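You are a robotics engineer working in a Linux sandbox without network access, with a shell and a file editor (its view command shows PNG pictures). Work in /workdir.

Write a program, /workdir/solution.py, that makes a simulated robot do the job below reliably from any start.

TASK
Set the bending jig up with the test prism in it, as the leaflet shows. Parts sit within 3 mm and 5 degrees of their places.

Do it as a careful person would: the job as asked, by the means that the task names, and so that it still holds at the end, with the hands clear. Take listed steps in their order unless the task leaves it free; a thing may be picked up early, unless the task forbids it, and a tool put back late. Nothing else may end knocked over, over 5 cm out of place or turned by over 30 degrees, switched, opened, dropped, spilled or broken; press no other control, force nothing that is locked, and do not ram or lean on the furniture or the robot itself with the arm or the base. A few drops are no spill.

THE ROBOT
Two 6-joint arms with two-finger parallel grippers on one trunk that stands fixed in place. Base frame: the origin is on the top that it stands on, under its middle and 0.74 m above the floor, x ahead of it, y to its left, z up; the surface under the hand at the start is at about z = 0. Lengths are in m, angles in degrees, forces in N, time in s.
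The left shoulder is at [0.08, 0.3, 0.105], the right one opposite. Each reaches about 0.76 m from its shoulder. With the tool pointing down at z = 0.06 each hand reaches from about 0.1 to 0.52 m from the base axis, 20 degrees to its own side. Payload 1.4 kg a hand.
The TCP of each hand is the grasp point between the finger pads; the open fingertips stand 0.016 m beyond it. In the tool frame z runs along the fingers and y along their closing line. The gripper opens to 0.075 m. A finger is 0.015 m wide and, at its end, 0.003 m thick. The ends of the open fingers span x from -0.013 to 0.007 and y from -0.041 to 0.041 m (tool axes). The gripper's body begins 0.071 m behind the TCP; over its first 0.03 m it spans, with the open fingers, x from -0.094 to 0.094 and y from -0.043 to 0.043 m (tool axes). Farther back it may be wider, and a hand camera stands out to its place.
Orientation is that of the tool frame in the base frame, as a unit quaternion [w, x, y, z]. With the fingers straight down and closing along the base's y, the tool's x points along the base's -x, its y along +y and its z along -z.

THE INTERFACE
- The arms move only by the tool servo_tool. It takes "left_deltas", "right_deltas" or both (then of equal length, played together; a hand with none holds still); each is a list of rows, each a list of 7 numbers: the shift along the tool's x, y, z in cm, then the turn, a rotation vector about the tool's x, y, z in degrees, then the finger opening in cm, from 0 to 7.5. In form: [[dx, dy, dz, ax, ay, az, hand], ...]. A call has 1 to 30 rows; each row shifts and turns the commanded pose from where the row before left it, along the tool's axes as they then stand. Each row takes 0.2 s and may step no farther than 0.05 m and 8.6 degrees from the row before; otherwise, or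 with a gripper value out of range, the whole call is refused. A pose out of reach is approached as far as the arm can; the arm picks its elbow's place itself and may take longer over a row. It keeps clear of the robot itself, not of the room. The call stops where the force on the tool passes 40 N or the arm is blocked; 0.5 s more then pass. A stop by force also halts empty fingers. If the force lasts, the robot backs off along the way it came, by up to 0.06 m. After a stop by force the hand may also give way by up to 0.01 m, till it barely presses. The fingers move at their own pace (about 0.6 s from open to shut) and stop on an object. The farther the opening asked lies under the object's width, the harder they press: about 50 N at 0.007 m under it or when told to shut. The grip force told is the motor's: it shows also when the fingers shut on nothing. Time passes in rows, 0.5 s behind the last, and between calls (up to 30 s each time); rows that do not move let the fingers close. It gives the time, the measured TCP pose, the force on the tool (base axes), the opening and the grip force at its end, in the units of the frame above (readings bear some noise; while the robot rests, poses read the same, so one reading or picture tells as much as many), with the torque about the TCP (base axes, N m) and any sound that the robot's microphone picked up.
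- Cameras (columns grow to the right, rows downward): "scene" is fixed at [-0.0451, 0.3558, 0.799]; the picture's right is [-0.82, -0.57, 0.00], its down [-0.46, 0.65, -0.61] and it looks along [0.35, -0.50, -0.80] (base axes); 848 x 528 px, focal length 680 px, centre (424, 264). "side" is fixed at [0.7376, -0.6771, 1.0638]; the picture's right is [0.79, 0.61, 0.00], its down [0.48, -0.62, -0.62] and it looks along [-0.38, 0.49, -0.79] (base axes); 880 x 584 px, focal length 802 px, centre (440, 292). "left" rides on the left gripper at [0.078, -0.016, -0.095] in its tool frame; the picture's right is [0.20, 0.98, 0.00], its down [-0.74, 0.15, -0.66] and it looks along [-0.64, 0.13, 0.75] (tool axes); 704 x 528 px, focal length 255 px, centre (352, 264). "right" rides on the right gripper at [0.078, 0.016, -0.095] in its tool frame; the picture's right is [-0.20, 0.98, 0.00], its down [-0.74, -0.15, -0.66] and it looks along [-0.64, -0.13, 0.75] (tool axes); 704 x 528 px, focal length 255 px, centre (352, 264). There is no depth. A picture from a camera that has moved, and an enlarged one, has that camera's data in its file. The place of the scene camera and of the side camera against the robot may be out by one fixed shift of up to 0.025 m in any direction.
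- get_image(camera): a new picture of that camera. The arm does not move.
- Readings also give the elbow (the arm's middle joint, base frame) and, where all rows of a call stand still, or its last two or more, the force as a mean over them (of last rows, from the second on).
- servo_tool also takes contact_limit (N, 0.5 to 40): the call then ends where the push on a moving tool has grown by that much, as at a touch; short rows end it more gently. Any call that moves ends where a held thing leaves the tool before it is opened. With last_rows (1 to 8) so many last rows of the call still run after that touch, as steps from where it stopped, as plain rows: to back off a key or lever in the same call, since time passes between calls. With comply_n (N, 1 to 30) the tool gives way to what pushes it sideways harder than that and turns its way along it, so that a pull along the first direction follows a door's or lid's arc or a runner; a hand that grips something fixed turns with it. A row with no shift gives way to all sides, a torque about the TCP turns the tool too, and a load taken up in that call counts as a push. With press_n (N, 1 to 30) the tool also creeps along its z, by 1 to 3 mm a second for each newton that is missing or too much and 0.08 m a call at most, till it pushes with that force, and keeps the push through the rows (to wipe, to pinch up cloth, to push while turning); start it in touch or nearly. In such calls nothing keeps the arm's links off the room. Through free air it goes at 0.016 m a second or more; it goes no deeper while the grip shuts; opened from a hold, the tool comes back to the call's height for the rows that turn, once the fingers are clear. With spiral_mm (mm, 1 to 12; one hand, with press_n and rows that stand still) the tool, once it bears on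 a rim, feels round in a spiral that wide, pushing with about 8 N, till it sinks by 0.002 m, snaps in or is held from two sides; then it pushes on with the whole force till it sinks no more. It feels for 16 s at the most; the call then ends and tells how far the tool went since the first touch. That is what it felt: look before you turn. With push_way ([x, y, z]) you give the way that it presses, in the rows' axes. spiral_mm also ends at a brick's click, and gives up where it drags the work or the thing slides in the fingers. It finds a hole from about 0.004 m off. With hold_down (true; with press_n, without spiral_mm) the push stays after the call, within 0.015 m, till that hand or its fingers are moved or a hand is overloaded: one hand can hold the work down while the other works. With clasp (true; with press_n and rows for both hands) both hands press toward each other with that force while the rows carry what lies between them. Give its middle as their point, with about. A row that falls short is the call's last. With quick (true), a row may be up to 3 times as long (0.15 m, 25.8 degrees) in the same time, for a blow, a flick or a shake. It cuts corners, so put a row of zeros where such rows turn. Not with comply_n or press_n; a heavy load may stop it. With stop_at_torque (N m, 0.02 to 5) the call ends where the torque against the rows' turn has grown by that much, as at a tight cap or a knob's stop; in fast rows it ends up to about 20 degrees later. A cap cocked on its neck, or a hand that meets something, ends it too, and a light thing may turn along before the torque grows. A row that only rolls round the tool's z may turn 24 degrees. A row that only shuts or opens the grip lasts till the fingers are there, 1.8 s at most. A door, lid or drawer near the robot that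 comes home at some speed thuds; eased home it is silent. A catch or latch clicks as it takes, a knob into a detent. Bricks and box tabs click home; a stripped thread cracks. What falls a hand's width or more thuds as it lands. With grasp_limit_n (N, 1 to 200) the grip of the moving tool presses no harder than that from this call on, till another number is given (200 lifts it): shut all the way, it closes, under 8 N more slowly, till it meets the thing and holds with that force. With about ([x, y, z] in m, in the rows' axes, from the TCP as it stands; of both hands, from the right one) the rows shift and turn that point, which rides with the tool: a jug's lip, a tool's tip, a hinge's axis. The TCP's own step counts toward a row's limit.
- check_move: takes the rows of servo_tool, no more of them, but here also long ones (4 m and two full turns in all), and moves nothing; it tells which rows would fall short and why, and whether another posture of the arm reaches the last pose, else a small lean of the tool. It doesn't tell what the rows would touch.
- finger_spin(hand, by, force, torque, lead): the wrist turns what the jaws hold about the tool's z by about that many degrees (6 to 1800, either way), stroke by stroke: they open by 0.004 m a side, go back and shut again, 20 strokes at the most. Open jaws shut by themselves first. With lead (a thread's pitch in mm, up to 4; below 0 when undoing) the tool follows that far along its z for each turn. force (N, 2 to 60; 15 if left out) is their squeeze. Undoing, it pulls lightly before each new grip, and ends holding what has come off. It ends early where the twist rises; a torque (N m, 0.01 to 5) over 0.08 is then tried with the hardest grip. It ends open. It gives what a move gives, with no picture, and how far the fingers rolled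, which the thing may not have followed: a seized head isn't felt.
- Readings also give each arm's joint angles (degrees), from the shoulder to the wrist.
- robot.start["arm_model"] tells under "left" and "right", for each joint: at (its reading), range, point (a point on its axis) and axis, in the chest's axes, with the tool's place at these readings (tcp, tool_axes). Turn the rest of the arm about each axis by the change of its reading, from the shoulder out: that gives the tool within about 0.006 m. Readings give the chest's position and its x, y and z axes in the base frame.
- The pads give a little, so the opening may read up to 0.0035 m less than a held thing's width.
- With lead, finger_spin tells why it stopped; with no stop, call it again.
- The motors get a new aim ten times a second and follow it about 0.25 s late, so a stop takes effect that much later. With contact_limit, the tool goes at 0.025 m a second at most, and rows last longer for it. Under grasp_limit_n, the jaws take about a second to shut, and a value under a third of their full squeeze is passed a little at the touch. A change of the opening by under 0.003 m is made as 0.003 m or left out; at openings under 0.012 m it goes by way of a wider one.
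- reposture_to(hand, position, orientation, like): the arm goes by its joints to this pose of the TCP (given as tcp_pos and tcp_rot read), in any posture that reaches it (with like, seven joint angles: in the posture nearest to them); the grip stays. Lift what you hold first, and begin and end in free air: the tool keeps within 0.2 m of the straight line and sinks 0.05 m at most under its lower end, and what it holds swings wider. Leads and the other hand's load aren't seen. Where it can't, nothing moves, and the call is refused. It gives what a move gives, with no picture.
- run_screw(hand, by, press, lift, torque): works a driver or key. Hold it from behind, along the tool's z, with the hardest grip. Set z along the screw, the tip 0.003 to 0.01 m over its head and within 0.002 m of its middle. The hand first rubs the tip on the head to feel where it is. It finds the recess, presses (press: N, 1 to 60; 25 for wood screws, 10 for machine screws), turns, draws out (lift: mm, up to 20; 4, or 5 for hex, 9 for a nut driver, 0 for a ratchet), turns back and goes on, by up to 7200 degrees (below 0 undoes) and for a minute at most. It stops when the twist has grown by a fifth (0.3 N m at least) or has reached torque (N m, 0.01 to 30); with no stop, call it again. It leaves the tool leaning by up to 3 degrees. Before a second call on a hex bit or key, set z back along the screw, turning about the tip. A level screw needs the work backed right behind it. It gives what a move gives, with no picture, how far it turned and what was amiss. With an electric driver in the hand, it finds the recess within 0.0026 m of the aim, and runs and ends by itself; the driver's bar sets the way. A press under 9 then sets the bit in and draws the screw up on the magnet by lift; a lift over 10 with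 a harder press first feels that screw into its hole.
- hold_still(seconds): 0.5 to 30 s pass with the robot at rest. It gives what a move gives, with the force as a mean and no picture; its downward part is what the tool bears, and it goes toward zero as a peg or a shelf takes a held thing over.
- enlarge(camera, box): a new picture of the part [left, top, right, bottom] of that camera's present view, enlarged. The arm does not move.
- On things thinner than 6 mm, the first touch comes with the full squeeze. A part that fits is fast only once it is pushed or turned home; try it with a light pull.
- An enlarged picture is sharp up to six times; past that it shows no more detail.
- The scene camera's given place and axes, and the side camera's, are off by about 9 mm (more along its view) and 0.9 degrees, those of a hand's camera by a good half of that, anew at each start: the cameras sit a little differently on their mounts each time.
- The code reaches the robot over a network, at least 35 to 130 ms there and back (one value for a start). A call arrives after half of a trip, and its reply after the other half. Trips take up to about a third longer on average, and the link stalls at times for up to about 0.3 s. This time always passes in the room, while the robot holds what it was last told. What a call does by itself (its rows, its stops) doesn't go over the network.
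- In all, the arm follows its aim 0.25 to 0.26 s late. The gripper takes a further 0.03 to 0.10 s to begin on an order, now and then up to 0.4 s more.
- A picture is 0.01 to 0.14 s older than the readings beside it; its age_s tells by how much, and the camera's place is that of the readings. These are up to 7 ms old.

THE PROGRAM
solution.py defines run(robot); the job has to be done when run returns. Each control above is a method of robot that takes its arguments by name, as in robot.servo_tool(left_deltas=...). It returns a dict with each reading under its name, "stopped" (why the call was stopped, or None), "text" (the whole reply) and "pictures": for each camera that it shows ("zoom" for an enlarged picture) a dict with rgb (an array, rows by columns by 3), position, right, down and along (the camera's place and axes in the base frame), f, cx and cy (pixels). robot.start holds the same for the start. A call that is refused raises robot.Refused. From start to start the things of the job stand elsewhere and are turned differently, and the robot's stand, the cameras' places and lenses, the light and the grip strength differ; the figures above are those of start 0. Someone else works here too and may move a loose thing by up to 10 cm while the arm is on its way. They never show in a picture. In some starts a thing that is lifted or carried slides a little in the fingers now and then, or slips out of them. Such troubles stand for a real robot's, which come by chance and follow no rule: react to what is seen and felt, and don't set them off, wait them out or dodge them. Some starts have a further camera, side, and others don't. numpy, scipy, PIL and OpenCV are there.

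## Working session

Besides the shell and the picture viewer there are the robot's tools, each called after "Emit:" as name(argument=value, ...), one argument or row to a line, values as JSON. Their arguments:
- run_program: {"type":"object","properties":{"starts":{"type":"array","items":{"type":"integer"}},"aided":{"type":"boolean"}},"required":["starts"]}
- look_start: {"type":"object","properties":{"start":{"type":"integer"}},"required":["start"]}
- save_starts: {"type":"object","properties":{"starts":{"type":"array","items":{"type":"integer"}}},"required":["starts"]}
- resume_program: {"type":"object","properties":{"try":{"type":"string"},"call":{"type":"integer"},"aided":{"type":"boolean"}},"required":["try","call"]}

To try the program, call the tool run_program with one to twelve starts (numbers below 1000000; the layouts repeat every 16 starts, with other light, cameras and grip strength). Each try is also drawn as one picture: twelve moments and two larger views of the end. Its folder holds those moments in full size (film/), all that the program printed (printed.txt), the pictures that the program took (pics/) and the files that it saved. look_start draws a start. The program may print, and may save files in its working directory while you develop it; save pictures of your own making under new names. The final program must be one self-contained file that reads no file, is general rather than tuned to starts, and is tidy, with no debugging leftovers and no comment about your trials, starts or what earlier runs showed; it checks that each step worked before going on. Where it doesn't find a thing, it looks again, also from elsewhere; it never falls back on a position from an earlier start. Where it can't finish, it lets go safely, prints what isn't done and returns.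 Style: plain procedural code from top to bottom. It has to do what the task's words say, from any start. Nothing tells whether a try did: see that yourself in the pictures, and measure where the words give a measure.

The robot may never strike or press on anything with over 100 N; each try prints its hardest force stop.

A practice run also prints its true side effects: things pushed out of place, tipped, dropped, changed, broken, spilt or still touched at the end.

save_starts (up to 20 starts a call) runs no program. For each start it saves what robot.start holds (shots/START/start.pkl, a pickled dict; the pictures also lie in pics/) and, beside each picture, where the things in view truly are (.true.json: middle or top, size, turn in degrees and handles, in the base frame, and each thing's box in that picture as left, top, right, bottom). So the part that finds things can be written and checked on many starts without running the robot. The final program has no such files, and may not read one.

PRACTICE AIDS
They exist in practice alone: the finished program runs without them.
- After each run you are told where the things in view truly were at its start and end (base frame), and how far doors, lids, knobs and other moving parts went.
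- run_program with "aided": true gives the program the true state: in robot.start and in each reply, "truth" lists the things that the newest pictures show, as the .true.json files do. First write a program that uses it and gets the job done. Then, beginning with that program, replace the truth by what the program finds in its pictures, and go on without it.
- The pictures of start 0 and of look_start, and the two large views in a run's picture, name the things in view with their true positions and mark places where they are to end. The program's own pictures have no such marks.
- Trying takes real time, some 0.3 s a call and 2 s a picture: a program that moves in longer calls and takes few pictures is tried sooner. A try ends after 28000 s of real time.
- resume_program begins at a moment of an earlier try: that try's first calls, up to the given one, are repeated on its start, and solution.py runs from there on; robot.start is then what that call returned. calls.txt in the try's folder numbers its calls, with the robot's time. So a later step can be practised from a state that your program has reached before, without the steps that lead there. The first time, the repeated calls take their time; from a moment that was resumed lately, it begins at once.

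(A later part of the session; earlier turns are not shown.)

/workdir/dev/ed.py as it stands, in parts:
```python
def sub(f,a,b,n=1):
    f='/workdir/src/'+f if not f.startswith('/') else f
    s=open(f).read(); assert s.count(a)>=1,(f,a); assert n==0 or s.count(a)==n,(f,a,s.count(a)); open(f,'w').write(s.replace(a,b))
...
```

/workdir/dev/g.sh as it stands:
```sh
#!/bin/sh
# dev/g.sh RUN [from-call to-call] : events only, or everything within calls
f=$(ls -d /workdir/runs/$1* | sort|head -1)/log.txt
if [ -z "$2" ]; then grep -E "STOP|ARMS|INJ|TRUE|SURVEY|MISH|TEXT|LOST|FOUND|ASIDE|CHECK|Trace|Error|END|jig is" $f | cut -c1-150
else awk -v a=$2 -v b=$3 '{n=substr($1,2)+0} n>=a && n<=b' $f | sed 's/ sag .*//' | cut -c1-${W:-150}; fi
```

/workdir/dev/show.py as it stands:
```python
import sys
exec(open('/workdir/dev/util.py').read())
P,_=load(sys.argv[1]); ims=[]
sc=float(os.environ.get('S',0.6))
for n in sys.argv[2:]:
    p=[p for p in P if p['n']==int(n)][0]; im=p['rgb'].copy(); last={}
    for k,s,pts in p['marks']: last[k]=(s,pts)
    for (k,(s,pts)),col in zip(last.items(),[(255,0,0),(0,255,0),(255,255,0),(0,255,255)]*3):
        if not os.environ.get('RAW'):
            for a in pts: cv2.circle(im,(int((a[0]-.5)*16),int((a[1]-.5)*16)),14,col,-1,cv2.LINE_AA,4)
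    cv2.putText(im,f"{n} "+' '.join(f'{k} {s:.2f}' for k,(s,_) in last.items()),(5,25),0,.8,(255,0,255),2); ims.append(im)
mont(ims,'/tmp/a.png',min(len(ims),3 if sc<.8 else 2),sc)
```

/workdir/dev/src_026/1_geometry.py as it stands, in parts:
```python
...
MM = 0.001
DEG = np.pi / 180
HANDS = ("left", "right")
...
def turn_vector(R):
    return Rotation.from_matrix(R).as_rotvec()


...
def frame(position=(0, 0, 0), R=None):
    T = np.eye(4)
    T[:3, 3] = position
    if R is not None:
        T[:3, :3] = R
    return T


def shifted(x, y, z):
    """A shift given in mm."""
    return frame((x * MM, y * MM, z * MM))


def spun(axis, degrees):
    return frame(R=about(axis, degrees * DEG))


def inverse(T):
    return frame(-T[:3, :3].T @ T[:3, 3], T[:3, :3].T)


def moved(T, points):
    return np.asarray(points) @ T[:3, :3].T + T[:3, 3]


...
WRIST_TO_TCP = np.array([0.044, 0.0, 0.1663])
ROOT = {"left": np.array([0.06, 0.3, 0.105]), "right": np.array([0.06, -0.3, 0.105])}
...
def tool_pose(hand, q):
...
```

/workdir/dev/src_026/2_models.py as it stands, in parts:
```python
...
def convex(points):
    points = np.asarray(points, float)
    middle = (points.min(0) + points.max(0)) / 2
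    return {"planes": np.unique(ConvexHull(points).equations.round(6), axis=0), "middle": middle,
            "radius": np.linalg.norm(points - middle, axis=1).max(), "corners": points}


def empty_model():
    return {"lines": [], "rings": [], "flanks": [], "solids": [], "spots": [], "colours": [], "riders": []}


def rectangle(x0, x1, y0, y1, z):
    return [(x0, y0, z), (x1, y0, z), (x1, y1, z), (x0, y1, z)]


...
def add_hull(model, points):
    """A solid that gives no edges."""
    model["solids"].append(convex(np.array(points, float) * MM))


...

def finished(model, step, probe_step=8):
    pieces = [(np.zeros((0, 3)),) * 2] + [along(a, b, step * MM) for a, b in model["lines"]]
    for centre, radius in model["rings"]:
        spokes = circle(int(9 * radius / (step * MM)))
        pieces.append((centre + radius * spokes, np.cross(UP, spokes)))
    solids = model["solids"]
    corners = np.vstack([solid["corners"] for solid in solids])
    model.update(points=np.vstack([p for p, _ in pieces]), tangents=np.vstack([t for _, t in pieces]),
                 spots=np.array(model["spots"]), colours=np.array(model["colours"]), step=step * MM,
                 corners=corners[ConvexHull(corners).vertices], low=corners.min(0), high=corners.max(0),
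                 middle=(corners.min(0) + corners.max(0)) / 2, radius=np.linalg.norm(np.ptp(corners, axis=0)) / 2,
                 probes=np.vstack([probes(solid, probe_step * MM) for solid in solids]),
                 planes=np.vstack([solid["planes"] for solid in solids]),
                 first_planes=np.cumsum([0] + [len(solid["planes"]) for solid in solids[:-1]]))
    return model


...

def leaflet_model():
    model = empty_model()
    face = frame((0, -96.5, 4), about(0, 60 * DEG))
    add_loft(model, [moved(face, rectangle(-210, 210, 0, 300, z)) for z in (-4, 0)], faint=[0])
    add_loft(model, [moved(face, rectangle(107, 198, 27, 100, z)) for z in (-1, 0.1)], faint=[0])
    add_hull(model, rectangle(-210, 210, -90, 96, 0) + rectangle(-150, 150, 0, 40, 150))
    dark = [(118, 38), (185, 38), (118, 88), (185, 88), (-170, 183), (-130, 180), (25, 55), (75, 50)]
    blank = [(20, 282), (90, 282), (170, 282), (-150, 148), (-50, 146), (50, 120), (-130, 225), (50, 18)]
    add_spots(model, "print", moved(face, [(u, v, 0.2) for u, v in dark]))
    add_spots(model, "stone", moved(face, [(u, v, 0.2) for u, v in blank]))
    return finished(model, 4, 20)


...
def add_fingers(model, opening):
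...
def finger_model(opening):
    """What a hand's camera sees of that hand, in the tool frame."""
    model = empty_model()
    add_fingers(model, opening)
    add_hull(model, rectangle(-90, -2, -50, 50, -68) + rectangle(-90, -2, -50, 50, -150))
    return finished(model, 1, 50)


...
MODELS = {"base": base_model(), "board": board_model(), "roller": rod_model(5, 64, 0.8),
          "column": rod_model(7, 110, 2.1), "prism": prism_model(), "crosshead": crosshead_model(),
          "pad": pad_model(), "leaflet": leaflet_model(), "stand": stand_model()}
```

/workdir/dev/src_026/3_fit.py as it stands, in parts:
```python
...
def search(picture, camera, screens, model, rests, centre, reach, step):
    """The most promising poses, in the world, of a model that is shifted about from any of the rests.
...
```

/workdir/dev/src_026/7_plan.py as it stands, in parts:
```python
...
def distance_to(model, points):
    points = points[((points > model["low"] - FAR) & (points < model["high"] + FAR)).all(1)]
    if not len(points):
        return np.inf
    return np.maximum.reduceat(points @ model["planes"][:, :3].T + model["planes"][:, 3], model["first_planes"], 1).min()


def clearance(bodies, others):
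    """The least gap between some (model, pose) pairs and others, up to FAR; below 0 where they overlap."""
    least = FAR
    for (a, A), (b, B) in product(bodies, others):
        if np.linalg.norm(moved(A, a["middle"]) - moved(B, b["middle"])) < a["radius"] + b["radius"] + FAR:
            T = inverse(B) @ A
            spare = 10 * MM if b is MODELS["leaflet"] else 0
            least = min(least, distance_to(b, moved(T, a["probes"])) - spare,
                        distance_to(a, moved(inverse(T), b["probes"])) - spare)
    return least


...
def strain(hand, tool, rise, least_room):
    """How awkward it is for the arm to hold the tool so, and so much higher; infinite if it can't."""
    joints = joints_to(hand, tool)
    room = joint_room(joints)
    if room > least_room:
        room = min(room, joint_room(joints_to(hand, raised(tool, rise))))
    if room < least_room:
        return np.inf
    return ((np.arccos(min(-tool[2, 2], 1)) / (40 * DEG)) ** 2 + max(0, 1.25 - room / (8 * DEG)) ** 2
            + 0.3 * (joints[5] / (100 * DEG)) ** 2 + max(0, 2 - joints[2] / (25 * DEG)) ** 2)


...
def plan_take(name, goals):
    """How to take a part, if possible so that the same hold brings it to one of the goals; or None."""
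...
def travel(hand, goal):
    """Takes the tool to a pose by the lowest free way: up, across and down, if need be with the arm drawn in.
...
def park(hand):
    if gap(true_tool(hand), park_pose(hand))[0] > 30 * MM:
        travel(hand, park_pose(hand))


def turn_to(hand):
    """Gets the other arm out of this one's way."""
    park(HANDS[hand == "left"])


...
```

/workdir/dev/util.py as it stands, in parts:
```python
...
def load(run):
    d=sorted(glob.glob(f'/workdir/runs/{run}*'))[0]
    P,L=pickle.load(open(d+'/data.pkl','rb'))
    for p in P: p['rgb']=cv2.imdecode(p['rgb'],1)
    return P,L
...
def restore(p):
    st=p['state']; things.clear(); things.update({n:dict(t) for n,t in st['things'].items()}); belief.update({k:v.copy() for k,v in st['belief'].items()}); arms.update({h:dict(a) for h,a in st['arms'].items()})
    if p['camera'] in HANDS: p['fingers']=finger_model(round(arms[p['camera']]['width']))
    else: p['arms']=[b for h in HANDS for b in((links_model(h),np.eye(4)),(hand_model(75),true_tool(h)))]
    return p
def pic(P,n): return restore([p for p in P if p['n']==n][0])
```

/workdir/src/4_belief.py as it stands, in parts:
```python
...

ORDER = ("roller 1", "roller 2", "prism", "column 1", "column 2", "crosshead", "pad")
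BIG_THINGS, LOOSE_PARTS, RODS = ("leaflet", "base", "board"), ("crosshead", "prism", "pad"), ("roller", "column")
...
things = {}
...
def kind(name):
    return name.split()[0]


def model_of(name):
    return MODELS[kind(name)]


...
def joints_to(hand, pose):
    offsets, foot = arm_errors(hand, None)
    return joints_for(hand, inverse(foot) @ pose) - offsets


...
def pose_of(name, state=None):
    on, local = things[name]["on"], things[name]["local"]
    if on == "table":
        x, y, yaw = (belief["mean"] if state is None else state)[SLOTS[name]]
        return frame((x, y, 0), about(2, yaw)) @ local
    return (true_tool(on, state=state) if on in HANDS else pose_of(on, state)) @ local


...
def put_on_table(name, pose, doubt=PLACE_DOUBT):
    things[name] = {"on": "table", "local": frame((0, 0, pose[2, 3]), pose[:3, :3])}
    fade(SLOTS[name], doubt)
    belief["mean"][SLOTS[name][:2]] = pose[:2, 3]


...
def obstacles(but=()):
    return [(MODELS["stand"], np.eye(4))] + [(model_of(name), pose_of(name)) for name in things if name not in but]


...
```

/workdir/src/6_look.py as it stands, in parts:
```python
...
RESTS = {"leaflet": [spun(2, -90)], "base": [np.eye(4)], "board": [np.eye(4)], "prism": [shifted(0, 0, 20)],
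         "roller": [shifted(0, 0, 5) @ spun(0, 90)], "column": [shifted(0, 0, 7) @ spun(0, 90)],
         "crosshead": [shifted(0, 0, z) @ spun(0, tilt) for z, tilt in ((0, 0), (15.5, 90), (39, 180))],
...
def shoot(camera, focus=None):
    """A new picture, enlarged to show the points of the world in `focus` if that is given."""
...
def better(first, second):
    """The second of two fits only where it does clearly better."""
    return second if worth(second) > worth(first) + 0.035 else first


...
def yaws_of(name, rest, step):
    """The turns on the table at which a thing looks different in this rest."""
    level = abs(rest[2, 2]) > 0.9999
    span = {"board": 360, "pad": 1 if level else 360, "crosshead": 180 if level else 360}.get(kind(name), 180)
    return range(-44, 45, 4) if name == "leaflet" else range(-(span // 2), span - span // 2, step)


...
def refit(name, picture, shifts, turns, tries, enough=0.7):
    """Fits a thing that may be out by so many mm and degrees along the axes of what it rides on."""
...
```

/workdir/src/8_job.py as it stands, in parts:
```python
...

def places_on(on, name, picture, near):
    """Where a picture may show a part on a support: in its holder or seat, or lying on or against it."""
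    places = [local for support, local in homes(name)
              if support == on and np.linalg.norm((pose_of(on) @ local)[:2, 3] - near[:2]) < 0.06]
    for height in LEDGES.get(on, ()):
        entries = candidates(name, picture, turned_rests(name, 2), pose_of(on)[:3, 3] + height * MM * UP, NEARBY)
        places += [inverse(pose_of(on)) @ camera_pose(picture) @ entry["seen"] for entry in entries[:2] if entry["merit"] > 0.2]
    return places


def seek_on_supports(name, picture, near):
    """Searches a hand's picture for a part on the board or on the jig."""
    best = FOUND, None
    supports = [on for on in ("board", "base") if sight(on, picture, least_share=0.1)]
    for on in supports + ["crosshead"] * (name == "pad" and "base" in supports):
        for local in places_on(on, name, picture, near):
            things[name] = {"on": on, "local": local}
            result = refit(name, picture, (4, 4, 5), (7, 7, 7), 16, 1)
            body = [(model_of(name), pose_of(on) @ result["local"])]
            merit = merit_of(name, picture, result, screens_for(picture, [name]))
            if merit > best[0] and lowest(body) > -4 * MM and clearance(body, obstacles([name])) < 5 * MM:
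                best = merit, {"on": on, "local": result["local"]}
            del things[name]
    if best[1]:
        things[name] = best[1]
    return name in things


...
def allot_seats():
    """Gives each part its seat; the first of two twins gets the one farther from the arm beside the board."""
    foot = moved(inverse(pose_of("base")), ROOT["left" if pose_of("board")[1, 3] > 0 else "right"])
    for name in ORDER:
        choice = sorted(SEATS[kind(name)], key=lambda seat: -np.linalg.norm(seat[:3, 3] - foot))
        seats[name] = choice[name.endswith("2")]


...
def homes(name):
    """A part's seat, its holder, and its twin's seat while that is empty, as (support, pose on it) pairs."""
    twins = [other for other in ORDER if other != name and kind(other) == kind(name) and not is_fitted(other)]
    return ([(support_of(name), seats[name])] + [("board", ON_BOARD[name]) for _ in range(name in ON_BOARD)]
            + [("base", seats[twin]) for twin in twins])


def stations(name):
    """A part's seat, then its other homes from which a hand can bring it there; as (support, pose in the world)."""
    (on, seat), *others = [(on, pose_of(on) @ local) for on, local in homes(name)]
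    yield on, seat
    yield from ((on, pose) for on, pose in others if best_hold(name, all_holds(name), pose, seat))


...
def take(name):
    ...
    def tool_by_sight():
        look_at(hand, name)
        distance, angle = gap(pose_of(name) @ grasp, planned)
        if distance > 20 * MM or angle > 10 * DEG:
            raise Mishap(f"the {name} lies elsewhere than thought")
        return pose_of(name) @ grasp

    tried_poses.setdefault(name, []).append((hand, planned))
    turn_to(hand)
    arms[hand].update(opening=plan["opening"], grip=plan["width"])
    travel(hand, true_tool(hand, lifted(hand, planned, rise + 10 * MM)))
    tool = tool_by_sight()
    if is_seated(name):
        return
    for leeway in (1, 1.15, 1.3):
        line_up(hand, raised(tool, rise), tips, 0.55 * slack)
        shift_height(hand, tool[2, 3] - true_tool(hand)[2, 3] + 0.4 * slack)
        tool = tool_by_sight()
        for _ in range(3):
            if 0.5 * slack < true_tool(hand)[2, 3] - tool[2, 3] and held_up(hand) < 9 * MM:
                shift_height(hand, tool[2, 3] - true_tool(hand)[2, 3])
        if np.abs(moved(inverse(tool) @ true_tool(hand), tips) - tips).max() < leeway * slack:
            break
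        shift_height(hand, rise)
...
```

View /tmp/a.png

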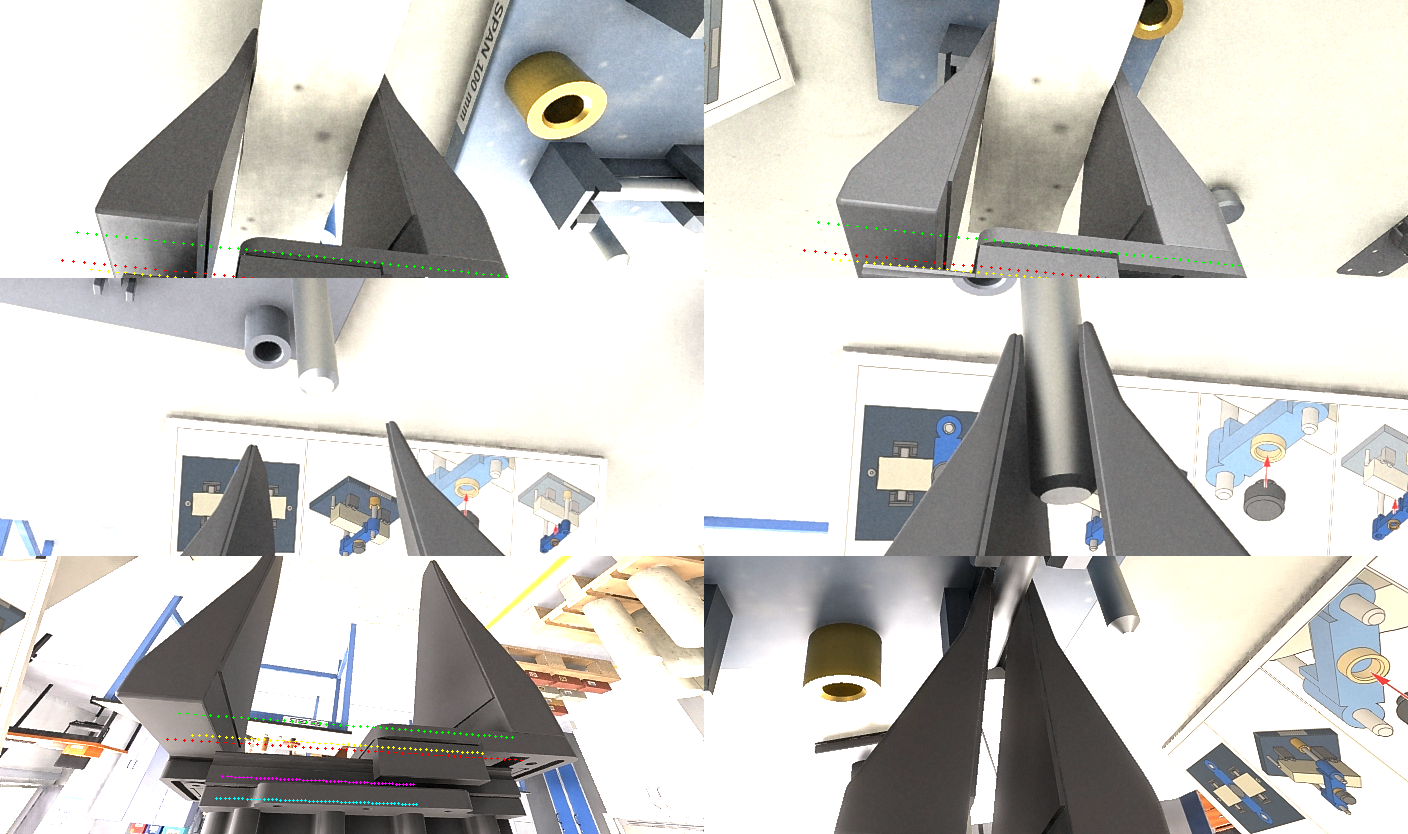

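```bash
cd /workdir; cat > dev/held.py <<'EOF'
import sys
exec(open('/workdir/dev/util.py').read())
if len(sys.argv)>3:
    z=float(sys.argv[3])
    @lru_cache(64)
    def finger_model(opening):
        model = empty_model(); add_fingers(model, opening)
        add_hull(model, rectangle(-90, -2, -50, 50, z) + rectangle(-90, -2, -50, 50, -150))
        return finished(model, 1, 50)
name=sys.argv[2]
for d in sorted(glob.glob('/workdir/runs/'+sys.argv[1])):
    P,_=load(d.split('/')[-1]); first=None; out=[]
    for p in P:
        t=p['state']['things'].get(name)
        if not t or t['on']!=p['camera']: first=None; continue
        restore(p)
        if first is None: first=t['local']; cur=first
        things[name]['local']=cur
        a=refit(name, p, (3, 0.4, 3), (0.6, 4, 0.6), 4); b=refit(name, p, (7, 0.4, 9), (0.6, 12, 0.6), 40, 1)
        w=better(a,b); cur=w['local']
        out.append(f"{a['score']:.2f}/{b['score']:.2f}:{(cur[0,3]-first[0,3])/MM:.1f},{(cur[2,3]-first[2,3])/MM:.1f},{turn_vector(cur[:3,:3]@first[:3,:3].T)[1]/DEG:.1f}")
    print(d.split('_')[-1],*out[:7])
EOF
nproc; (python3 dev/held.py '028_*' prism > /tmp/h1.txt &  python3 dev/held.py '028_*' prism -58.5 > /tmp/h2.txt; wait); cat /tmp/h1.txt; echo; cat /tmp/h2.txt
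```

```text
2
start180 0.78/0.78:-0.4,-2.3,-1.9 0.78/0.79:-0.3,-2.6,-1.7 0.79/0.83:-0.0,-1.3,-0.3 0.78/0.84:7.0,-0.9,-0.6 0.79/0.80:10.7,-0.2,-0.1 0.80/0.78:10.7,-0.1,-0.1 0.83/0.83:7.1,-0.9,-0.7
start181 0.79/0.79:-0.6,-0.8,-0.5 0.82/0.82:-0.6,-1.0,-0.5 0.82/0.82:-0.6,-1.0,-0.5 0.80/0.80:-0.6,-0.9,-0.4
start182 0.87/0.87:0.4,-1.4,0.2 0.87/0.87:0.4,-1.4,0.0 0.87/0.87:0.4,-1.5,0.0 0.88/0.88:0.4,-1.6,0.0
start183 0.77/0.77:-0.1,-0.0,0.2 0.77/0.77:-0.6,-1.3,0.9 0.71/0.71:-0.5,-1.4,1.0 0.75/0.75:-0.5,-1.6,1.0 0.76/0.76:-0.5,-1.6,1.0
start184
start185 0.70/0.70:0.1,-0.3,-0.4 0.70/0.70:0.7,2.2,-0.8 0.70/0.70:0.7,2.2,-0.9 0.71/0.72:0.8,2.4,-0.8
start186 0.74/0.74:-0.4,-0.6,-0.6 0.81/0.81:-0.5,-0.8,-0.6 0.77/0.77:-0.5,-0.8,-0.6 0.79/0.79:-0.5,-0.8,-0.6
start187 0.74/0.74:0.1,-1.4,-0.2 0.79/0.79:-0.0,-1.3,0.2 0.80/0.80:0.0,-1.2,0.2 0.80/0.80:0.0,-1.4,0.2
start188 0.80/0.80:-0.4,-1.3,-0.2 0.82/0.82:-0.4,-1.3,-0.1 0.77/0.77:-0.1,0.1,-0.1 0.79/0.79:-0.0,0.1,-0.0 0.82/0.82:-0.1,0.1,-0.0 0.80/0.80:-0.1,0.1,-0.0
start189 0.75/0.75:-0.5,-0.3,-0.8 0.81/0.81:-0.4,-0.4,-0.7 0.82/0.82:-0.4,-0.5,-0.6 0.83/0.83:-0.4,-0.5,-0.6

start180 0.90/0.90:-0.1,-1.0,-0.5 0.92/0.92:-0.0,-1.2,-0.2 0.92/0.92:-0.0,-1.2,-0.2 0.92/0.92:-0.0,-1.1,-0.2 0.92/0.92:-0.0,-1.1,-0.2 0.92/0.92:-0.0,-1.1,-0.2 0.92/0.92:-0.0,-1.1,-0.2
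start181 0.79/0.79:-0.6,-0.8,-0.5 0.82/0.82:-0.6,-1.0,-0.5 0.82/0.82:-0.6,-1.0,-0.5 0.80/0.80:-0.6,-0.9,-0.4
start182 0.87/0.87:0.4,-1.4,0.2 0.87/0.87:0.4,-1.4,0.0 0.87/0.87:0.4,-1.5,0.0 0.88/0.88:0.4,-1.6,0.0
start183 0.77/0.77:-0.1,-0.0,0.2 0.77/0.77:-0.6,-1.3,0.9 0.71/0.71:-0.5,-1.4,1.0 0.75/0.75:-0.5,-1.6,1.0 0.76/0.76:-0.5,-1.6,1.0
start184
start185 0.70/0.70:0.1,-0.3,-0.4 0.70/0.70:0.7,2.2,-0.8 0.70/0.70:0.7,2.2,-0.9 0.71/0.72:0.8,2.4,-0.8
start186 0.74/0.74:-0.4,-0.6,-0.6 0.81/0.81:-0.5,-0.8,-0.6 0.77/0.77:-0.5,-0.8,-0.6 0.79/0.79:-0.5,-0.8,-0.6
start187 0.74/0.73:0.1,-1.4,-0.2 0.79/0.79:-0.0,-1.3,0.2 0.80/0.80:0.0,-1.2,0.2 0.80/0.80:0.0,-1.4,0.2
start188 0.80/0.80:-0.4,-1.3,-0.2 0.82/0.82:-0.4,-1.3,-0.1 0.77/0.77:-0.1,0.1,-0.1 0.79/0.79:-0.0,0.1,-0.0 0.82/0.82:-0.1,0.1,-0.0 0.80/0.80:-0.1,0.1,-0.0
start189 0.75/0.75:-0.5,-0.3,-0.8 0.81/0.81:-0.4,-0.4,-0.7 0.82/0.82:-0.4,-0.5,-0.6 0.83/0.83:-0.4,-0.5,-0.6
```

```bash
cd /workdir; python3 - <<'EOF'
exec(open('/workdir/dev/util.py').read())
import re,ast
R=[]
for f in glob.glob('runs/02[3-8]_*/log.txt'):
    for l in open(f):
        m=re.search(r"PLAN (.*?) (\('.*)",l)
        if m:
            t=ast.literal_eval(m[2]); h=t[0]
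            for q in t[2:-2]:
                T=tool_pose(h,np.array(q)*DEG); w=moved(T,-WRIST_TO_TCP)
                R.append((round(np.hypot(*w[:2])*1000),round(np.linalg.norm((w-ROOT[HANDS[h=='left']])[:2])*1000),f.split('/')[1],m[1],h,q))
for k in (0,1):
    seen=set()
    for r in sorted(R,key=lambda r:r[k]):
        if (r[2],r[3]) not in seen and len(seen)<8: seen.add((r[2],r[3])); print(r)
    print()
EOF
grep -l "out of reach" runs/02[3-8]_*/log.txt
```

```text
(113, 358, '028_start180', 'crosshead', 'left', [-81, -7, 140, 15, -34, -51])
(134, 264, '028_start188', 'column 2', 'left', [-79, 11, 119, 3, -63, -36])
(151, 249, '024_start145', 'pad', 'right', [78, 19, 104, 35, 0, -4])
(152, 248, '026_start1', 'pad', 'right', [78, 19, 104, 34, 1, 0])
(158, 331, '024_start151', 'roller 2', 'right', [71, 9, 112, 61, -1, -60])
(159, 330, '028_start183', 'roller 2', 'right', [71, 10, 111, 63, 0, -60])
(159, 330, '026_start7', 'roller 2', 'right', [71, 10, 111, 63, 0, -60])
(164, 180, '028_start186', 'column 1', 'right', [84, 43, 79, 67, 27, -63])

(203, 172, '024_start149', 'prism', 'right', [80, 43, 67, 67, -3, -39])
(202, 172, '028_start181', 'prism', 'right', [80, 42, 67, 66, -3, -39])
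(201, 173, '026_start5', 'prism', 'right', [80, 42, 67, 67, -3, -39])
(164, 180, '028_start186', 'column 1', 'right', [84, 43, 79, 67, 27, -63])
(285, 216, '026_start1', 'crosshead', 'right', [70, 45, 71, 27, 26, 32])
(253, 221, '028_start183', 'prism', 'right', [71, 43, 65, 62, 8, 30])
(288, 225, '028_start186', 'prism', 'right', [69, 52, 49, 67, 5, 31])
(286, 225, '027_start170', 'prism', 'right', [69, 51, 51, 66, 4, 31])

runs/026_start2/log.txt
runs/028_start180/log.txt
runs/028_start181/log.txt
```

```bash
cd /workdir; grep -B3 -A3 "out of reach" runs/026_start2/log.txt | grep -v -E "fit|cand" | cut -c1-220
```

```text
[170 380s]   SEAT crosshead [0.5 0.8 0.1] [ 0.4  0.3 -0.2]
[171 384s] TEXT left hand out of reach, approached as far as the arm can: row 1 (row 1: the arm can't take that pose from this posture; short by 0.0 m and 3.0 degrees)
[171 384s]   fingers left 43 42.7 0.1
[172 386s]   shift l z=145 err [ 6.4 -4.9  8. ] 0.4 F [-10.   5.  -6.] w=42.7 sag [ 0.  -0.8 -0.4 -1.   1.2 -0.1]
```

```bash
cd /workdir; cat > /tmp/e.py <<'EOF'
import sys; sys.path.insert(0, "dev")
from ed import *
sub("2_models.py", "rectangle(-90, -2, -50, 50, -68) + rectangle(-90, -2, -50, 50, -150)", "rectangle(-90, -2, -50, 50, -58.5) + rectangle(-90, -2, -50, 50, -150)")
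sub("2_models.py", '''def finished(model, step, probe_step=8):
''', '''def finished(model, step, probe_step=8, room=None):
    """Adds the points that are matched and probed; `room` is a solid to keep out of in place of its own."""
''')
sub("2_models.py", '''    solids = model["solids"]
    corners''', '''    solids = [room] if room else model["solids"]
    corners''')
sub("2_models.py", '''def leaflet_model():
    model = empty_model()
''', '''def leaflet_model():
    """Its place is known only roughly, so it is given some room; but fingertips may come up to its foot."""
    model = empty_model()
''')
sub("2_models.py", '''    return finished(model, 4, 20)
''', '''    room = np.vstack([moved(face, rectangle(-220, 220, 70, 310, 10)), rectangle(-220, 220, -91, 106, 0)])
    return finished(model, 4, 20, convex(room * MM))
''')
sub("7_plan.py", '''            spare = 10 * MM if b is MODELS["leaflet"] else 0
            least = min(least, distance_to(b, moved(T, a["probes"])) - spare,
                        distance_to(a, moved(inverse(T), b["probes"])) - spare)
''', '''            least = min(least, distance_to(b, moved(T, a["probes"])), distance_to(a, moved(inverse(T), b["probes"])))
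''')
sub("7_plan.py", '''    """How awkward it is for the arm to hold the tool so, and so much higher; infinite if it can't."""
    joints = joints_to(hand, tool)
''', '''    """How awkward it is for the arm to hold the tool so, and so much higher.

    It is infinite if the arm can't, or if the wrist would come too near the mast or the other arm.
    """
    joints, wrist = joints_to(hand, tool), moved(tool, -WRIST_TO_TCP)[:2]
''')
sub("7_plan.py", '''    if room < least_room:
        return np.inf
''', '''    if room < least_room or np.linalg.norm(wrist) < 0.13 or np.linalg.norm(wrist - ROOT[other_hand(hand)][:2]) < 0.168:
        return np.inf
''')
sub("7_plan.py", '''park(HANDS[hand == "left"])''', '''park(other_hand(hand))''')
sub("4_belief.py", '''def model_of(name):''', '''def other_hand(hand):
    return HANDS[hand == "left"]


def model_of(name):''')
sub("7_plan.py", '''    turn_to(hand)
    travel(hand, tool)
    return shoot(hand)
''', '''    try:
        turn_to(hand)
        travel(hand, tool)
    except Mishap as mishap:
        print(f"Looking from elsewhere, as {mishap}.")
        return None
    return shoot(hand)
''')
sub("6_look.py", '''"column": [shifted(0, 0, 7) @ spun(0, 90)],''', '''"column": [shifted(0, 0, 7) @ spun(0, 90), shifted(0, 0, 55)],''')
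sub("6_look.py", '''    level = abs(rest[2, 2]) > 0.9999
    span = {"board": 360, "pad": 1 if level else 360, "crosshead": 180 if level else 360}.get(kind(name), 180)
''', '''    level = abs(rest[2, 2]) > 0.9999
    spans = {"board": 360, "pad": 1, "column": 1} if level else {"crosshead": 360, "pad": 360}
    span = spans.get(kind(name), 180)
''')
sub("8_job.py", '''def places_on(on, name, picture, near):''', '''def places_on(on, name, picture):''')
sub("8_job.py", '''    places = [local for support, local in homes(name)
              if support == on and np.linalg.norm((pose_of(on) @ local)[:2, 3] - near[:2]) < 0.06]
''', '''    places = [local for support, local in homes(name) if support == on]
''')
sub("8_job.py", "places_on(on, name, picture, near)", "places_on(on, name, picture)")
sub("8_job.py", "seek_on_supports(name, picture, near)", "seek_on_supports(name, picture)", 2)
sub("8_job.py", '''clearance(body, obstacles([name])) < 5 * MM''', '''clearance(body, obstacles([name, "leaflet"])) < 5 * MM''')
EOF
python3 /tmp/e.py; python3 - <<'EOF'
exec(open('/workdir/dev/util.py').read())
import time
P,_=load('028_start184'); pic(P,22)
put_on_table("roller 1", frame((.595,-.016,.005))@spun(2,1)@spun(0,90)); allot_seats()
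print(pose_of('leaflet')[:3,3])
t=time.time(); p=plan_take("roller 1",(pose for _,pose in stations("roller 1"))); print(time.time()-t)
print(p and (p['hand'],p['cost'],p['width'],(joints_to(p['hand'],p['take']@p['grasp'])/DEG).round()))
EOF
```

```text
[ 0.7 -0.   0. ]
12.730570316314697
('right', np.float64(5.941068120700958), 64, array([32., 57., 50., 37., 18., 23.]))
```

```bash
cd /workdir; sed -i 's/rectangle(-220, 220, 70, 310, 10)), rectangle(-220, 220, -91, 106, 0)/rectangle(-220, 220, 55, 310, 10)), rectangle(-220, 220, -93, 106, 0)/' src/2_models.py; cat dev/resume.py; dev/g.sh 028_start184 42 45 | cut -c1-110; dev/res.sh 028_start184 20
```

```text
# ======== resume from a picture of an earlier run
def _resume(robot):
    P, _ = _pickle.load(open("/workdir/runs/%s/data.pkl" % _FROM[0], "rb"))
    st = [p for p in P if p["n"] == _FROM[1]][0]["state"]
    tried_poses.update({n: [] for n in ORDER}); things.update(st["things"]); belief.update(st["belief"]); arms.update(st["arms"]); rig["robot"] = robot
    cams = list(HANDS) + sorted({p["camera"] for p in P} - set(HANDS))
    robot.start = {"pictures": {c: robot.get_image(camera=c)["pictures"][c] for c in cams}}
    allot_seats()
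    for name in ORDER:
        if not persist(name, advance, is_fitted, 24):
            give_up(name)
            break
    for hand in HANDS:
        go_away(hand)
    print([n for n in ORDER if not is_fitted(n)])
_run = _resume
[42 126s] MISHAP injected drop of roller 1
[42 126s] LOST roller 1 [484.  69. 142.]
[43 128s]   fingers right 22 22.1 0.1
[44 128s]   rss 152 229
[44 128s]   fit #20 right f255 base s=0.82 sh=0.63 chi=1 [-0.4  1.1  0.8] [0.2 0.2 0.1]
[44 128s]   fit #20 right f255 base s=0.82 sh=0.63 chi=0 [-0.4  1.2  0.7] [0.3 0.2 0.1]
[44 128s]   cand #20 right roller 1 [(0.42, [578, -13, 23]), (0.18, [394, 243, 23]), (0.0, [339, 77, 23])]
[44 128s]   cand #20 right roller 1 [(0.54, [397, 235, 37]), (0.53, [397, 235, 37]), (0.45, [560, -22, 37])]
[44 128s]   cand #20 right roller 1 [(0.51, [397, 205, 53]), (0.15, [353, 185, 53]), (0.13, [368, 182, 53])]
[44 128s]   fit #20 right f255 roller s=0.67 sh=0.38 chi=0 [-1.4  0.2  0. ] [ 0.1 -1.9 -0. ]
[44 128s]   fit #20 right f255 roller s=0.66 sh=1.00 chi=1 [ 2.5 -1.9 -0. ] [-0.5 -0.2 -0. ]
[44 128s]   fit #20 right f255 roller s=0.72 sh=1.00 chi=0 [-0.2  0.3 -0. ] [-0.1  0.2  0. ]
[44 128s]   fit #20 right f255 roller s=0.72 sh=1.00 chi=0 [0.5 0.7 0.1] [ 0.4 -0.7 -0. ]
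[44 128s]   fit #20 right f255 roller s=0.77 sh=1.00 chi=0 [-0.9 -0.4  0.1] [ 0.1 -1.2 -0. ]
[44 128s]   cand #20 right roller 1 [(0.57, [592, -16, 5]), (0.11, [586, 48, 5]), (0.04, [583, -13, 5])]
[45 128s]   cand #21 right roller 1 [(0.66, [588, -18, 5]), (0.05, [588, -15, 5]), (0.04, [588, -26, 5])]
[45 128s]   fit #21 right f569 roller s=0.72 sh=1.00 chi=0 [ 3.9  0.2 -1.6] [-0.   0.7  0. ]
[45 128s]   fit #21 right f569 roller s=0.72 sh=1.00 chi=0 [ 3.3  0.8 -1.7] [-0.2  0.5  0. ]
[45 128s] FOUND roller 1 table [592. -16.   5.] z [ 0.01 -1.    0.  ] # 21
[45 128s] PLAN roller 1 None
[45 128s] PLAN roller 1 None
[45 128s] PLAN roller 1 None
[45 128s] PLAN roller 1 None
[45 128s] PLAN roller 1 None
[45 128s] PLAN roller 1 None
[45 128s] PLAN roller 1 None
[45 128s] LOST roller 1 [592. -16.   5.]
[45 128s] MISHAP no hand can take the roller 1 where it seems to lie
1973 solution.py
call 44
44 127.6 s get_image
```

Emit:
resume_program(
  try="028_start184",
  call=44,
)

```text
start 184: the program ran to its end; ended at 1043 s after 327 calls; force stops 0; side effects: none; picture: runs/029_start184/film.png
truly, at the start (base frame, m): bending jig base middle [0.45, 0.119, 0.026], turned -33.0 degrees; support roller middle [0.292, -0.227, 0.021], turned -117.0 degrees; guide column middle [0.298, -0.139, 0.063], turned -117.0 degrees; support roller middle [0.267, -0.275, 0.021], turned -117.0 degrees; guide column middle [0.36, -0.172, 0.063], turned -117.0 degrees; test prism middle [0.146, 0.152, 0.02], turned -88.0 degrees; crosshead middle [0.395, 0.298, 0.019], turned 90.0 degrees; pressure pad middle [0.577, 0.281, 0.011], turned 78.0 degrees; jig parts board middle [0.301, -0.209, 0.016], turned -117.0 degrees; leaflet middle [0.696, -0.001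, 0.133], turned -89.0 degrees
truly, at the end (base frame, m): bending jig base middle [0.45, 0.119, 0.026], turned -33.0 degrees; support roller middle [0.492, 0.093, 0.035], turned -33.0 degrees; guide column middle [0.418, 0.071, 0.073], turned -103.0 degrees; support roller middle [0.409, 0.147, 0.035], turned -34.0 degrees; guide column middle [0.482, 0.168, 0.073], turned -73.0 degrees; test prism middle [0.45, 0.119, 0.06], turned -33.0 degrees; crosshead middle [0.45, 0.12, 0.099], turned 146.0 degrees; pressure pad middle [0.45, 0.119, 0.122], turned 57.0 degrees
Trying again, as the roller 1 is not where it should be.
Trying again, as the roller 1 is not where it should be.
Trying again, as the roller 1 is not where it should be.
Trying again, as the roller 1 is not where it should be.
Trying again, as the roller 1 is not where it should be.
Trying again, as the left arm was stopped: stopped in row 5 (left hand): the held thing left the tool; the commanded pose is now the measured one.
[]
```

```bash
cd /workdir; dev/g.sh 029_start184 | head -24;  dev/g.sh 029_start184 1 22 | grep -v -E "rss|PLAN roller 1 None" | cut -c1-130 | tail -42
```

```text
[10 153s] FOUND roller 1 board [ 290. -215.   20.] z [ 0.78 -0.61 -0.14] # 1
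[16 198s] LOST roller 1 [ 291. -216.   20.]
[16 198s] MISHAP the roller 1 is not where it should be
[17 198s] FOUND roller 1 base [383. 180.  39.] z [ 1.   -0.06  0.02] # 3
[20 229s] LOST roller 1 [383. 180.  39.]
[20 229s] MISHAP the roller 1 is not where it should be
[42 327s] FOUND roller 1 base [397. 149.  51.] z [-0.57 -0.82  0.02] # 15
[44 341s] CHECK roller 1 [-8.4 -5.  16.1] 1.4
[47 346s] LOST roller 1 [399. 146.  51.]
[47 346s] MISHAP the roller 1 is not where it should be
[52 365s] FOUND roller 1 base [517.  39.  54.] z [ 0.01 -1.   -0.02] # 19
[55 386s] LOST roller 1 [517.  39.  54.]
[55 386s] MISHAP the roller 1 is not where it should be
[56 386s] FOUND roller 1 base [493. 100.  39.] z [-0.55 -0.83  0.  ] # 21
[58 405s] LOST roller 1 [493. 100.  39.]
[58 405s] MISHAP the roller 1 is not where it should be
[59 405s] FOUND roller 1 base [492.  93.  32.] z [-0.54 -0.84 -0.06] # 23
[61 424s] CHECK roller 1 [-2.1  2.6 -3.4] 3.1
[64 428s] CHECK roller 1 [-2.5  3.1 -3.8] 3.7
[67 433s] STOPPED stopped in row 5 (left hand): the held thing left the tool; the commanded pose is now the measured one
[67 433s] MISHAP the left arm was stopped: stopped in row 5 (left hand): the held thing left the tool; the commanded pose is now the measured one
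[67 433s] LOST roller 1 [493.  93.  54.]
[69 434s] FOUND roller 1 table [594. -16.   5.] z [ 0. -1.  0.] # 26
[135 599s] CHECK roller 1 [-0.5  0.1  0. ] 0.4
[16 198s]   fit #2 right f391 board s=0.70 sh=0.78 chi=3 [1.1 1.6 0.5] [-0.  -0.2 -0.2]
[16 198s]   fit #2 right f391 board s=0.70 sh=0.78 chi=0 [1.1 1.6 0.5] [-0.1 -0.2 -0.1]
[16 198s]   fit #2 right f391 roller s=0.11 sh=0.81 chi=1 [-1.4  0.   0.1] [ 0.   0.9 -0. ]
[16 198s] LOST roller 1 [ 291. -216.   20.]
[16 198s] MISHAP the roller 1 is not where it should be
[17 198s]   fit #3 right f255 board s=0.69 sh=0.83 chi=0 [0.  0.1 0. ] [-0.1  0.1  0. ]
[17 198s]   fit #3 right f255 board s=0.69 sh=0.83 chi=0 [ 0.   0.1 -0.1] [-0.4  0.2  0.1]
[17 198s]   fit #3 right f255 base s=0.78 sh=0.54 chi=0 [-0.2 -0.  -0.6] [-0.1 -0.   0. ]
[17 198s]   fit #3 right f255 base s=0.78 sh=0.54 chi=0 [-0.3  0.3 -0.7] [-0.1 -0.   0. ]
[17 198s]   cand #3 right roller 1 [(0.26, [324, -105, 13]), (0.2, [327, -119, 13]), (0.06, [301, -317, 13])]
[17 198s]   cand #3 right roller 1 [(0.43, [292, -230, 24]), (0.12, [324, -116, 24]), (0.09, [249, -285, 24])]
[17 198s]   fit #3 right f255 roller s=0.45 sh=0.76 chi=0 [0.8 0.9 0.5] [3.8 0.9 0. ]
[17 198s]   fit #3 right f255 roller s=0.87 sh=0.40 chi=2 [-1.9 -2.5 -0.1] [ 5.3 -7.3  0. ]
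[17 198s]   fit #3 right f255 roller s=0.44 sh=0.78 chi=0 [-0.   0.2 -0.7] [ 2.3 -0.8 -0. ]
[17 198s]   cand #3 right roller 1 [(0.15, [352, 154, 23]), (0.0, [572, 46, 23]), (0.0, [581, 55, 23])]
[17 198s]   cand #3 right roller 1 [(0.46, [378, 183, 37]), (0.13, [349, 112, 37]), (0.0, [492, 112, 37])]
[17 198s]   cand #3 right roller 1 [(0.35, [375, 127, 53]), (0.34, [375, 124, 53]), (0.12, [346, 61, 53])]
[17 198s]   fit #3 right f255 roller s=0.00 sh=0.00 chi=0 [0. 0. 0.] [0. 0. 0.]
[17 198s]   fit #3 right f255 roller s=0.59 sh=0.54 chi=4 [-3.1  7.7  0.4] [-5.  -1.2 -0. ]
[17 198s]   fit #3 right f255 roller s=0.81 sh=0.61 chi=2 [ 0.5 -0.1  5.7] [-0.4  0.5 -0. ]
[17 198s]   fit #3 right f255 roller s=0.74 sh=0.83 chi=1 [ 1.  -1.9  0.2] [-4.3 -2.   0. ]
[17 198s]   fit #3 right f255 roller s=0.75 sh=0.85 chi=1 [-0.7 -1.8 -0.1] [ 4.2 -0.9  0. ]
[17 198s] FOUND roller 1 base [383. 180.  39.] z [ 1.   -0.06  0.02] # 3
[17 198s] PLAN roller 1 ('right', 4.74, [45, 50, 60, 35, -26, 54], [10, 6, 119, 54, -1, 35], [9.0, 0.0, 13.0], 18)
[19 229s]   swing r z=84 err [-4.2  0.7  3.1] 0.8 F [-6. -7. -2.] w=18.0
[20 229s]   fit #4 right f367 base s=0.78 sh=0.51 chi=1 [-1.1  0.5  1.7] [0.2 0.2 0.1]
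[20 229s]   fit #4 right f367 base s=0.78 sh=0.51 chi=0 [-1.2  0.4  1.8] [0.1 0.3 0.2]
[20 229s]   fit #4 right f367 roller s=0.09 sh=0.71 chi=0 [-0.5 -0.1 -0.2] [-0.  -0.1  0. ]
[20 229s] LOST roller 1 [383. 180.  39.]
[20 229s] MISHAP the roller 1 is not where it should be
[21 229s]   fit #5 right f255 base s=0.75 sh=0.57 chi=1 [-0.1 -0.2  0.1] [-0.   0.2  0. ]
[21 229s]   fit #5 right f255 base s=0.75 sh=0.57 chi=0 [-0.2 -0.2  0.2] [-0.1  0.3  0.1]
[21 229s]   cand #5 right roller 1 [(0.2, [377, 258, 23]), (0.14, [383, 206, 23]), (0.12, [377, 249, 23])]
[21 229s]   cand #5 right roller 1 [(0.28, [374, 246, 37]), (0.19, [380, 243, 37]), (0.13, [371, 241, 37])]
[21 229s]   cand #5 right roller 1 [(0.32, [371, 229, 53]), (0.19, [354, 226, 53]), (0.16, [374, 226, 53])]
[21 229s]   fit #5 right f255 roller s=0.00 sh=0.00 chi=0 [0. 0. 0.] [0. 0. 0.]
[21 229s]   fit #5 right f255 roller s=0.63 sh=0.38 chi=1 [-2.9 -3.   0. ] [-0.1 -0.1 -0. ]
[21 229s]   fit #5 right f255 roller s=0.68 sh=1.00 chi=4 [-3.7  3.5  2.9] [-4.3 -9.4 -0. ]
[21 229s]   fit #5 right f255 roller s=0.65 sh=1.00 chi=5 [-4.1  9.5  0.6] [ 0.1 -0.1 -0. ]
[21 229s]   fit #5 right f255 roller s=0.65 sh=1.00 chi=5 [-5.3  8.7 -0.2] [ 1.7 -1.8  0. ]
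[21 229s]   cand #5 right roller 1 [(0.5, [391, 282, 5]), (0.12, [394, 276, 5]), (0.11, [383, 273, 5])]
[22 229s]   cand #6 right roller 1 [(0.28, [393, 281, 5]), (0.13, [390, 272, 5]), (0.13, [393, 275, 5])]
```

```bash
cd /workdir; python3 dev/show.py 028_start181 22 23 25; cp /tmp/a.png /tmp/b.png; python3 dev/show.py 029_start184 23 24 25; python3 -c "
from PIL import Image
a=Image.open('/tmp/a.png');b=Image.open('/tmp/b.png')
c=Image.new('RGB',(max(a.width,b.width),a.height+b.height));c.paste(b,(0,0));c.paste(a,(0,b.height));c.save('/tmp/a.png')"; dev/g.sh 028_start181 60 83 | grep -v -E "cand|base s=|rss" | cut -c1-120
```

```text
[60 188s]   shift l z=64 err [ 1.6 -2.8  1.7] 0.5 F [-2.  2. -3.] w=24.5
[61 190s]   swing l z=67 err [-0.6 -0.5  0.8] 0.3 F [-1.  1.  1.] w=24.5
[62 192s]   shift l z=44 err [-0.5  0.4 -0. ] 0.4 F [ 0. -1.  1.] w=24.5
[63 192s]   fit #25 left f319 roller s=0.88 sh=0.34 chi=0 [-0.   0.4 -0. ] [-0.1  0.1 -0. ]
[63 192s] CHECK roller 1 [-1.  -1.5 -2.6] 0.8
[64 194s]   fingers left 0 8.6 59.9
[65 196s]   shift l z=74 err [ 1.4 -0.6 -1.7] 0.3 F [-6.  9. -4.] w=8.6
[66 196s]   fit #26 left f832 roller s=0.81 sh=0.66 chi=1 [-2.1  0.1 -1.9] [-0.   1.1  0. ]
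[66 196s]   fit #26 left f832 roller s=0.82 sh=0.66 chi=0 [-2.8 -0.  -2.4] [-0.   1.1 -0. ]
[66 196s] PLAN roller 1 ('left', 0.16, [-63, 33, 80, 51, -6, 27], [1.0, 0.0, 9.0], 0)
[67 201s]   swing l z=76 err [-1.7  0.7  0.8] 0.6 F [-2.  1.  0.] w=8.6
[68 201s]   fit #27 left f478 roller s=0.83 sh=0.66 chi=0 [-0.1 -0.  -0.2] [-0.1  0.2 -0. ]
[68 201s]   fit #27 left f478 roller s=0.83 sh=0.66 chi=0 [-0.1 -0.  -0.2] [-0.1  0.3 -0. ]
[68 201s]   SEAT roller 1 [-2.3  0.9 32.8] [0.6 0.4 0.4]
[69 205s]   swing l z=67 err [-0.4  0.7  1.7] 0.4 F [-0. -2.  2.] w=8.6
[70 205s]   fit #28 left f462 roller s=0.84 sh=0.66 chi=0 [-0.1 -0.  -0.1] [-0.1  0.1 -0. ]
[70 205s]   fit #28 left f462 roller s=0.84 sh=0.66 chi=0 [-0.  -0.  -0.2] [-0.1  0.2 -0. ]
[70 205s]   SEAT roller 1 [-0.4  0.8 24.8] [-0.1 -0.3  0.2]
[71 208s]   shift l z=60 err [ 0.4 -0.6  3.2] 0.2 F [-1.  0.  1.] w=8.6
[72 209s]   shift l z=55 err [ 0.2 -0.3  2.6] 0.2 F [ 0. -0.  1.] w=8.6
[73 210s]   shift l z=50 err [ 0.1 -0.3 -1.2] 0.2 F [-0. -1.  1.] w=8.6
[74 212s]   shift l z=45 err [-0.  -0.2  3.1] 0.4 F [-0. -1.  4.] w=8.6
[75 213s]   shift l z=41 err [-0.2  0.1  6.8] 0.1 F [ 1. -4.  6.] w=8.6
[76 214s]   shift l z=39 err [-0.4  0.4  8.5] 0.1 F [ 1. -4.  8.] w=8.6
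[77 214s]   fit #29 left f428 roller s=0.91 sh=0.23 chi=0 [-0.2 -0.1  0.2] [ 0.1 -0.8 -0. ]
[77 214s]   fit #29 left f428 roller s=0.89 sh=0.23 chi=0 [-0.2 -0.   0.2] [ 0.1 -0.7 -0. ]
[77 214s]   SEAT roller 1 [ 0.3 -0.8  4.6] [-1.7 -0.5 -0.3]
[78 216s]   shift l z=35 err [-0.6  0.7 12.3] 0.1 F [ 1. -4. 10.] w=8.6
[79 217s]   shift l z=34 err [-0.7  0.9 14. ] 0.2 F [-0. -3. 10.] w=8.6
[80 217s]   fit #30 left f427 roller s=0.92 sh=0.22 chi=0 [-0.1 -0.   0.2] [ 0.   0.1 -0. ]
[80 217s]   fit #30 left f427 roller s=0.91 sh=0.22 chi=0 [-0.1 -0.   0.4] [ 0.   0.2 -0. ]
[80 217s]   SEAT roller 1 [ 0.2 -1.   4.6] [-1.9 -0.7 -0.3]
[81 220s]   fingers left 22 21.6 0.1
[82 222s]   shift l z=60 err [ 2.7 -3.  -0.2] 0.5 F [-1.  2. -2.] w=21.6
[83 222s]   fit #31 left f338 roller s=0.88 sh=0.38 chi=0 [-0.2 -0.7  0.3] [-0.5 -0.6 -0. ]
[83 222s] CHECK roller 1 [-0.8 -0.3  0.1] 0.7
[83 222s] PLAN roller 2 ('right', 0.08, [-26, 14, 110, 57, 1, -42], [63, 10, 111, 59, 0, -27], [-1.0, 0.0, 12.0], 24)
```

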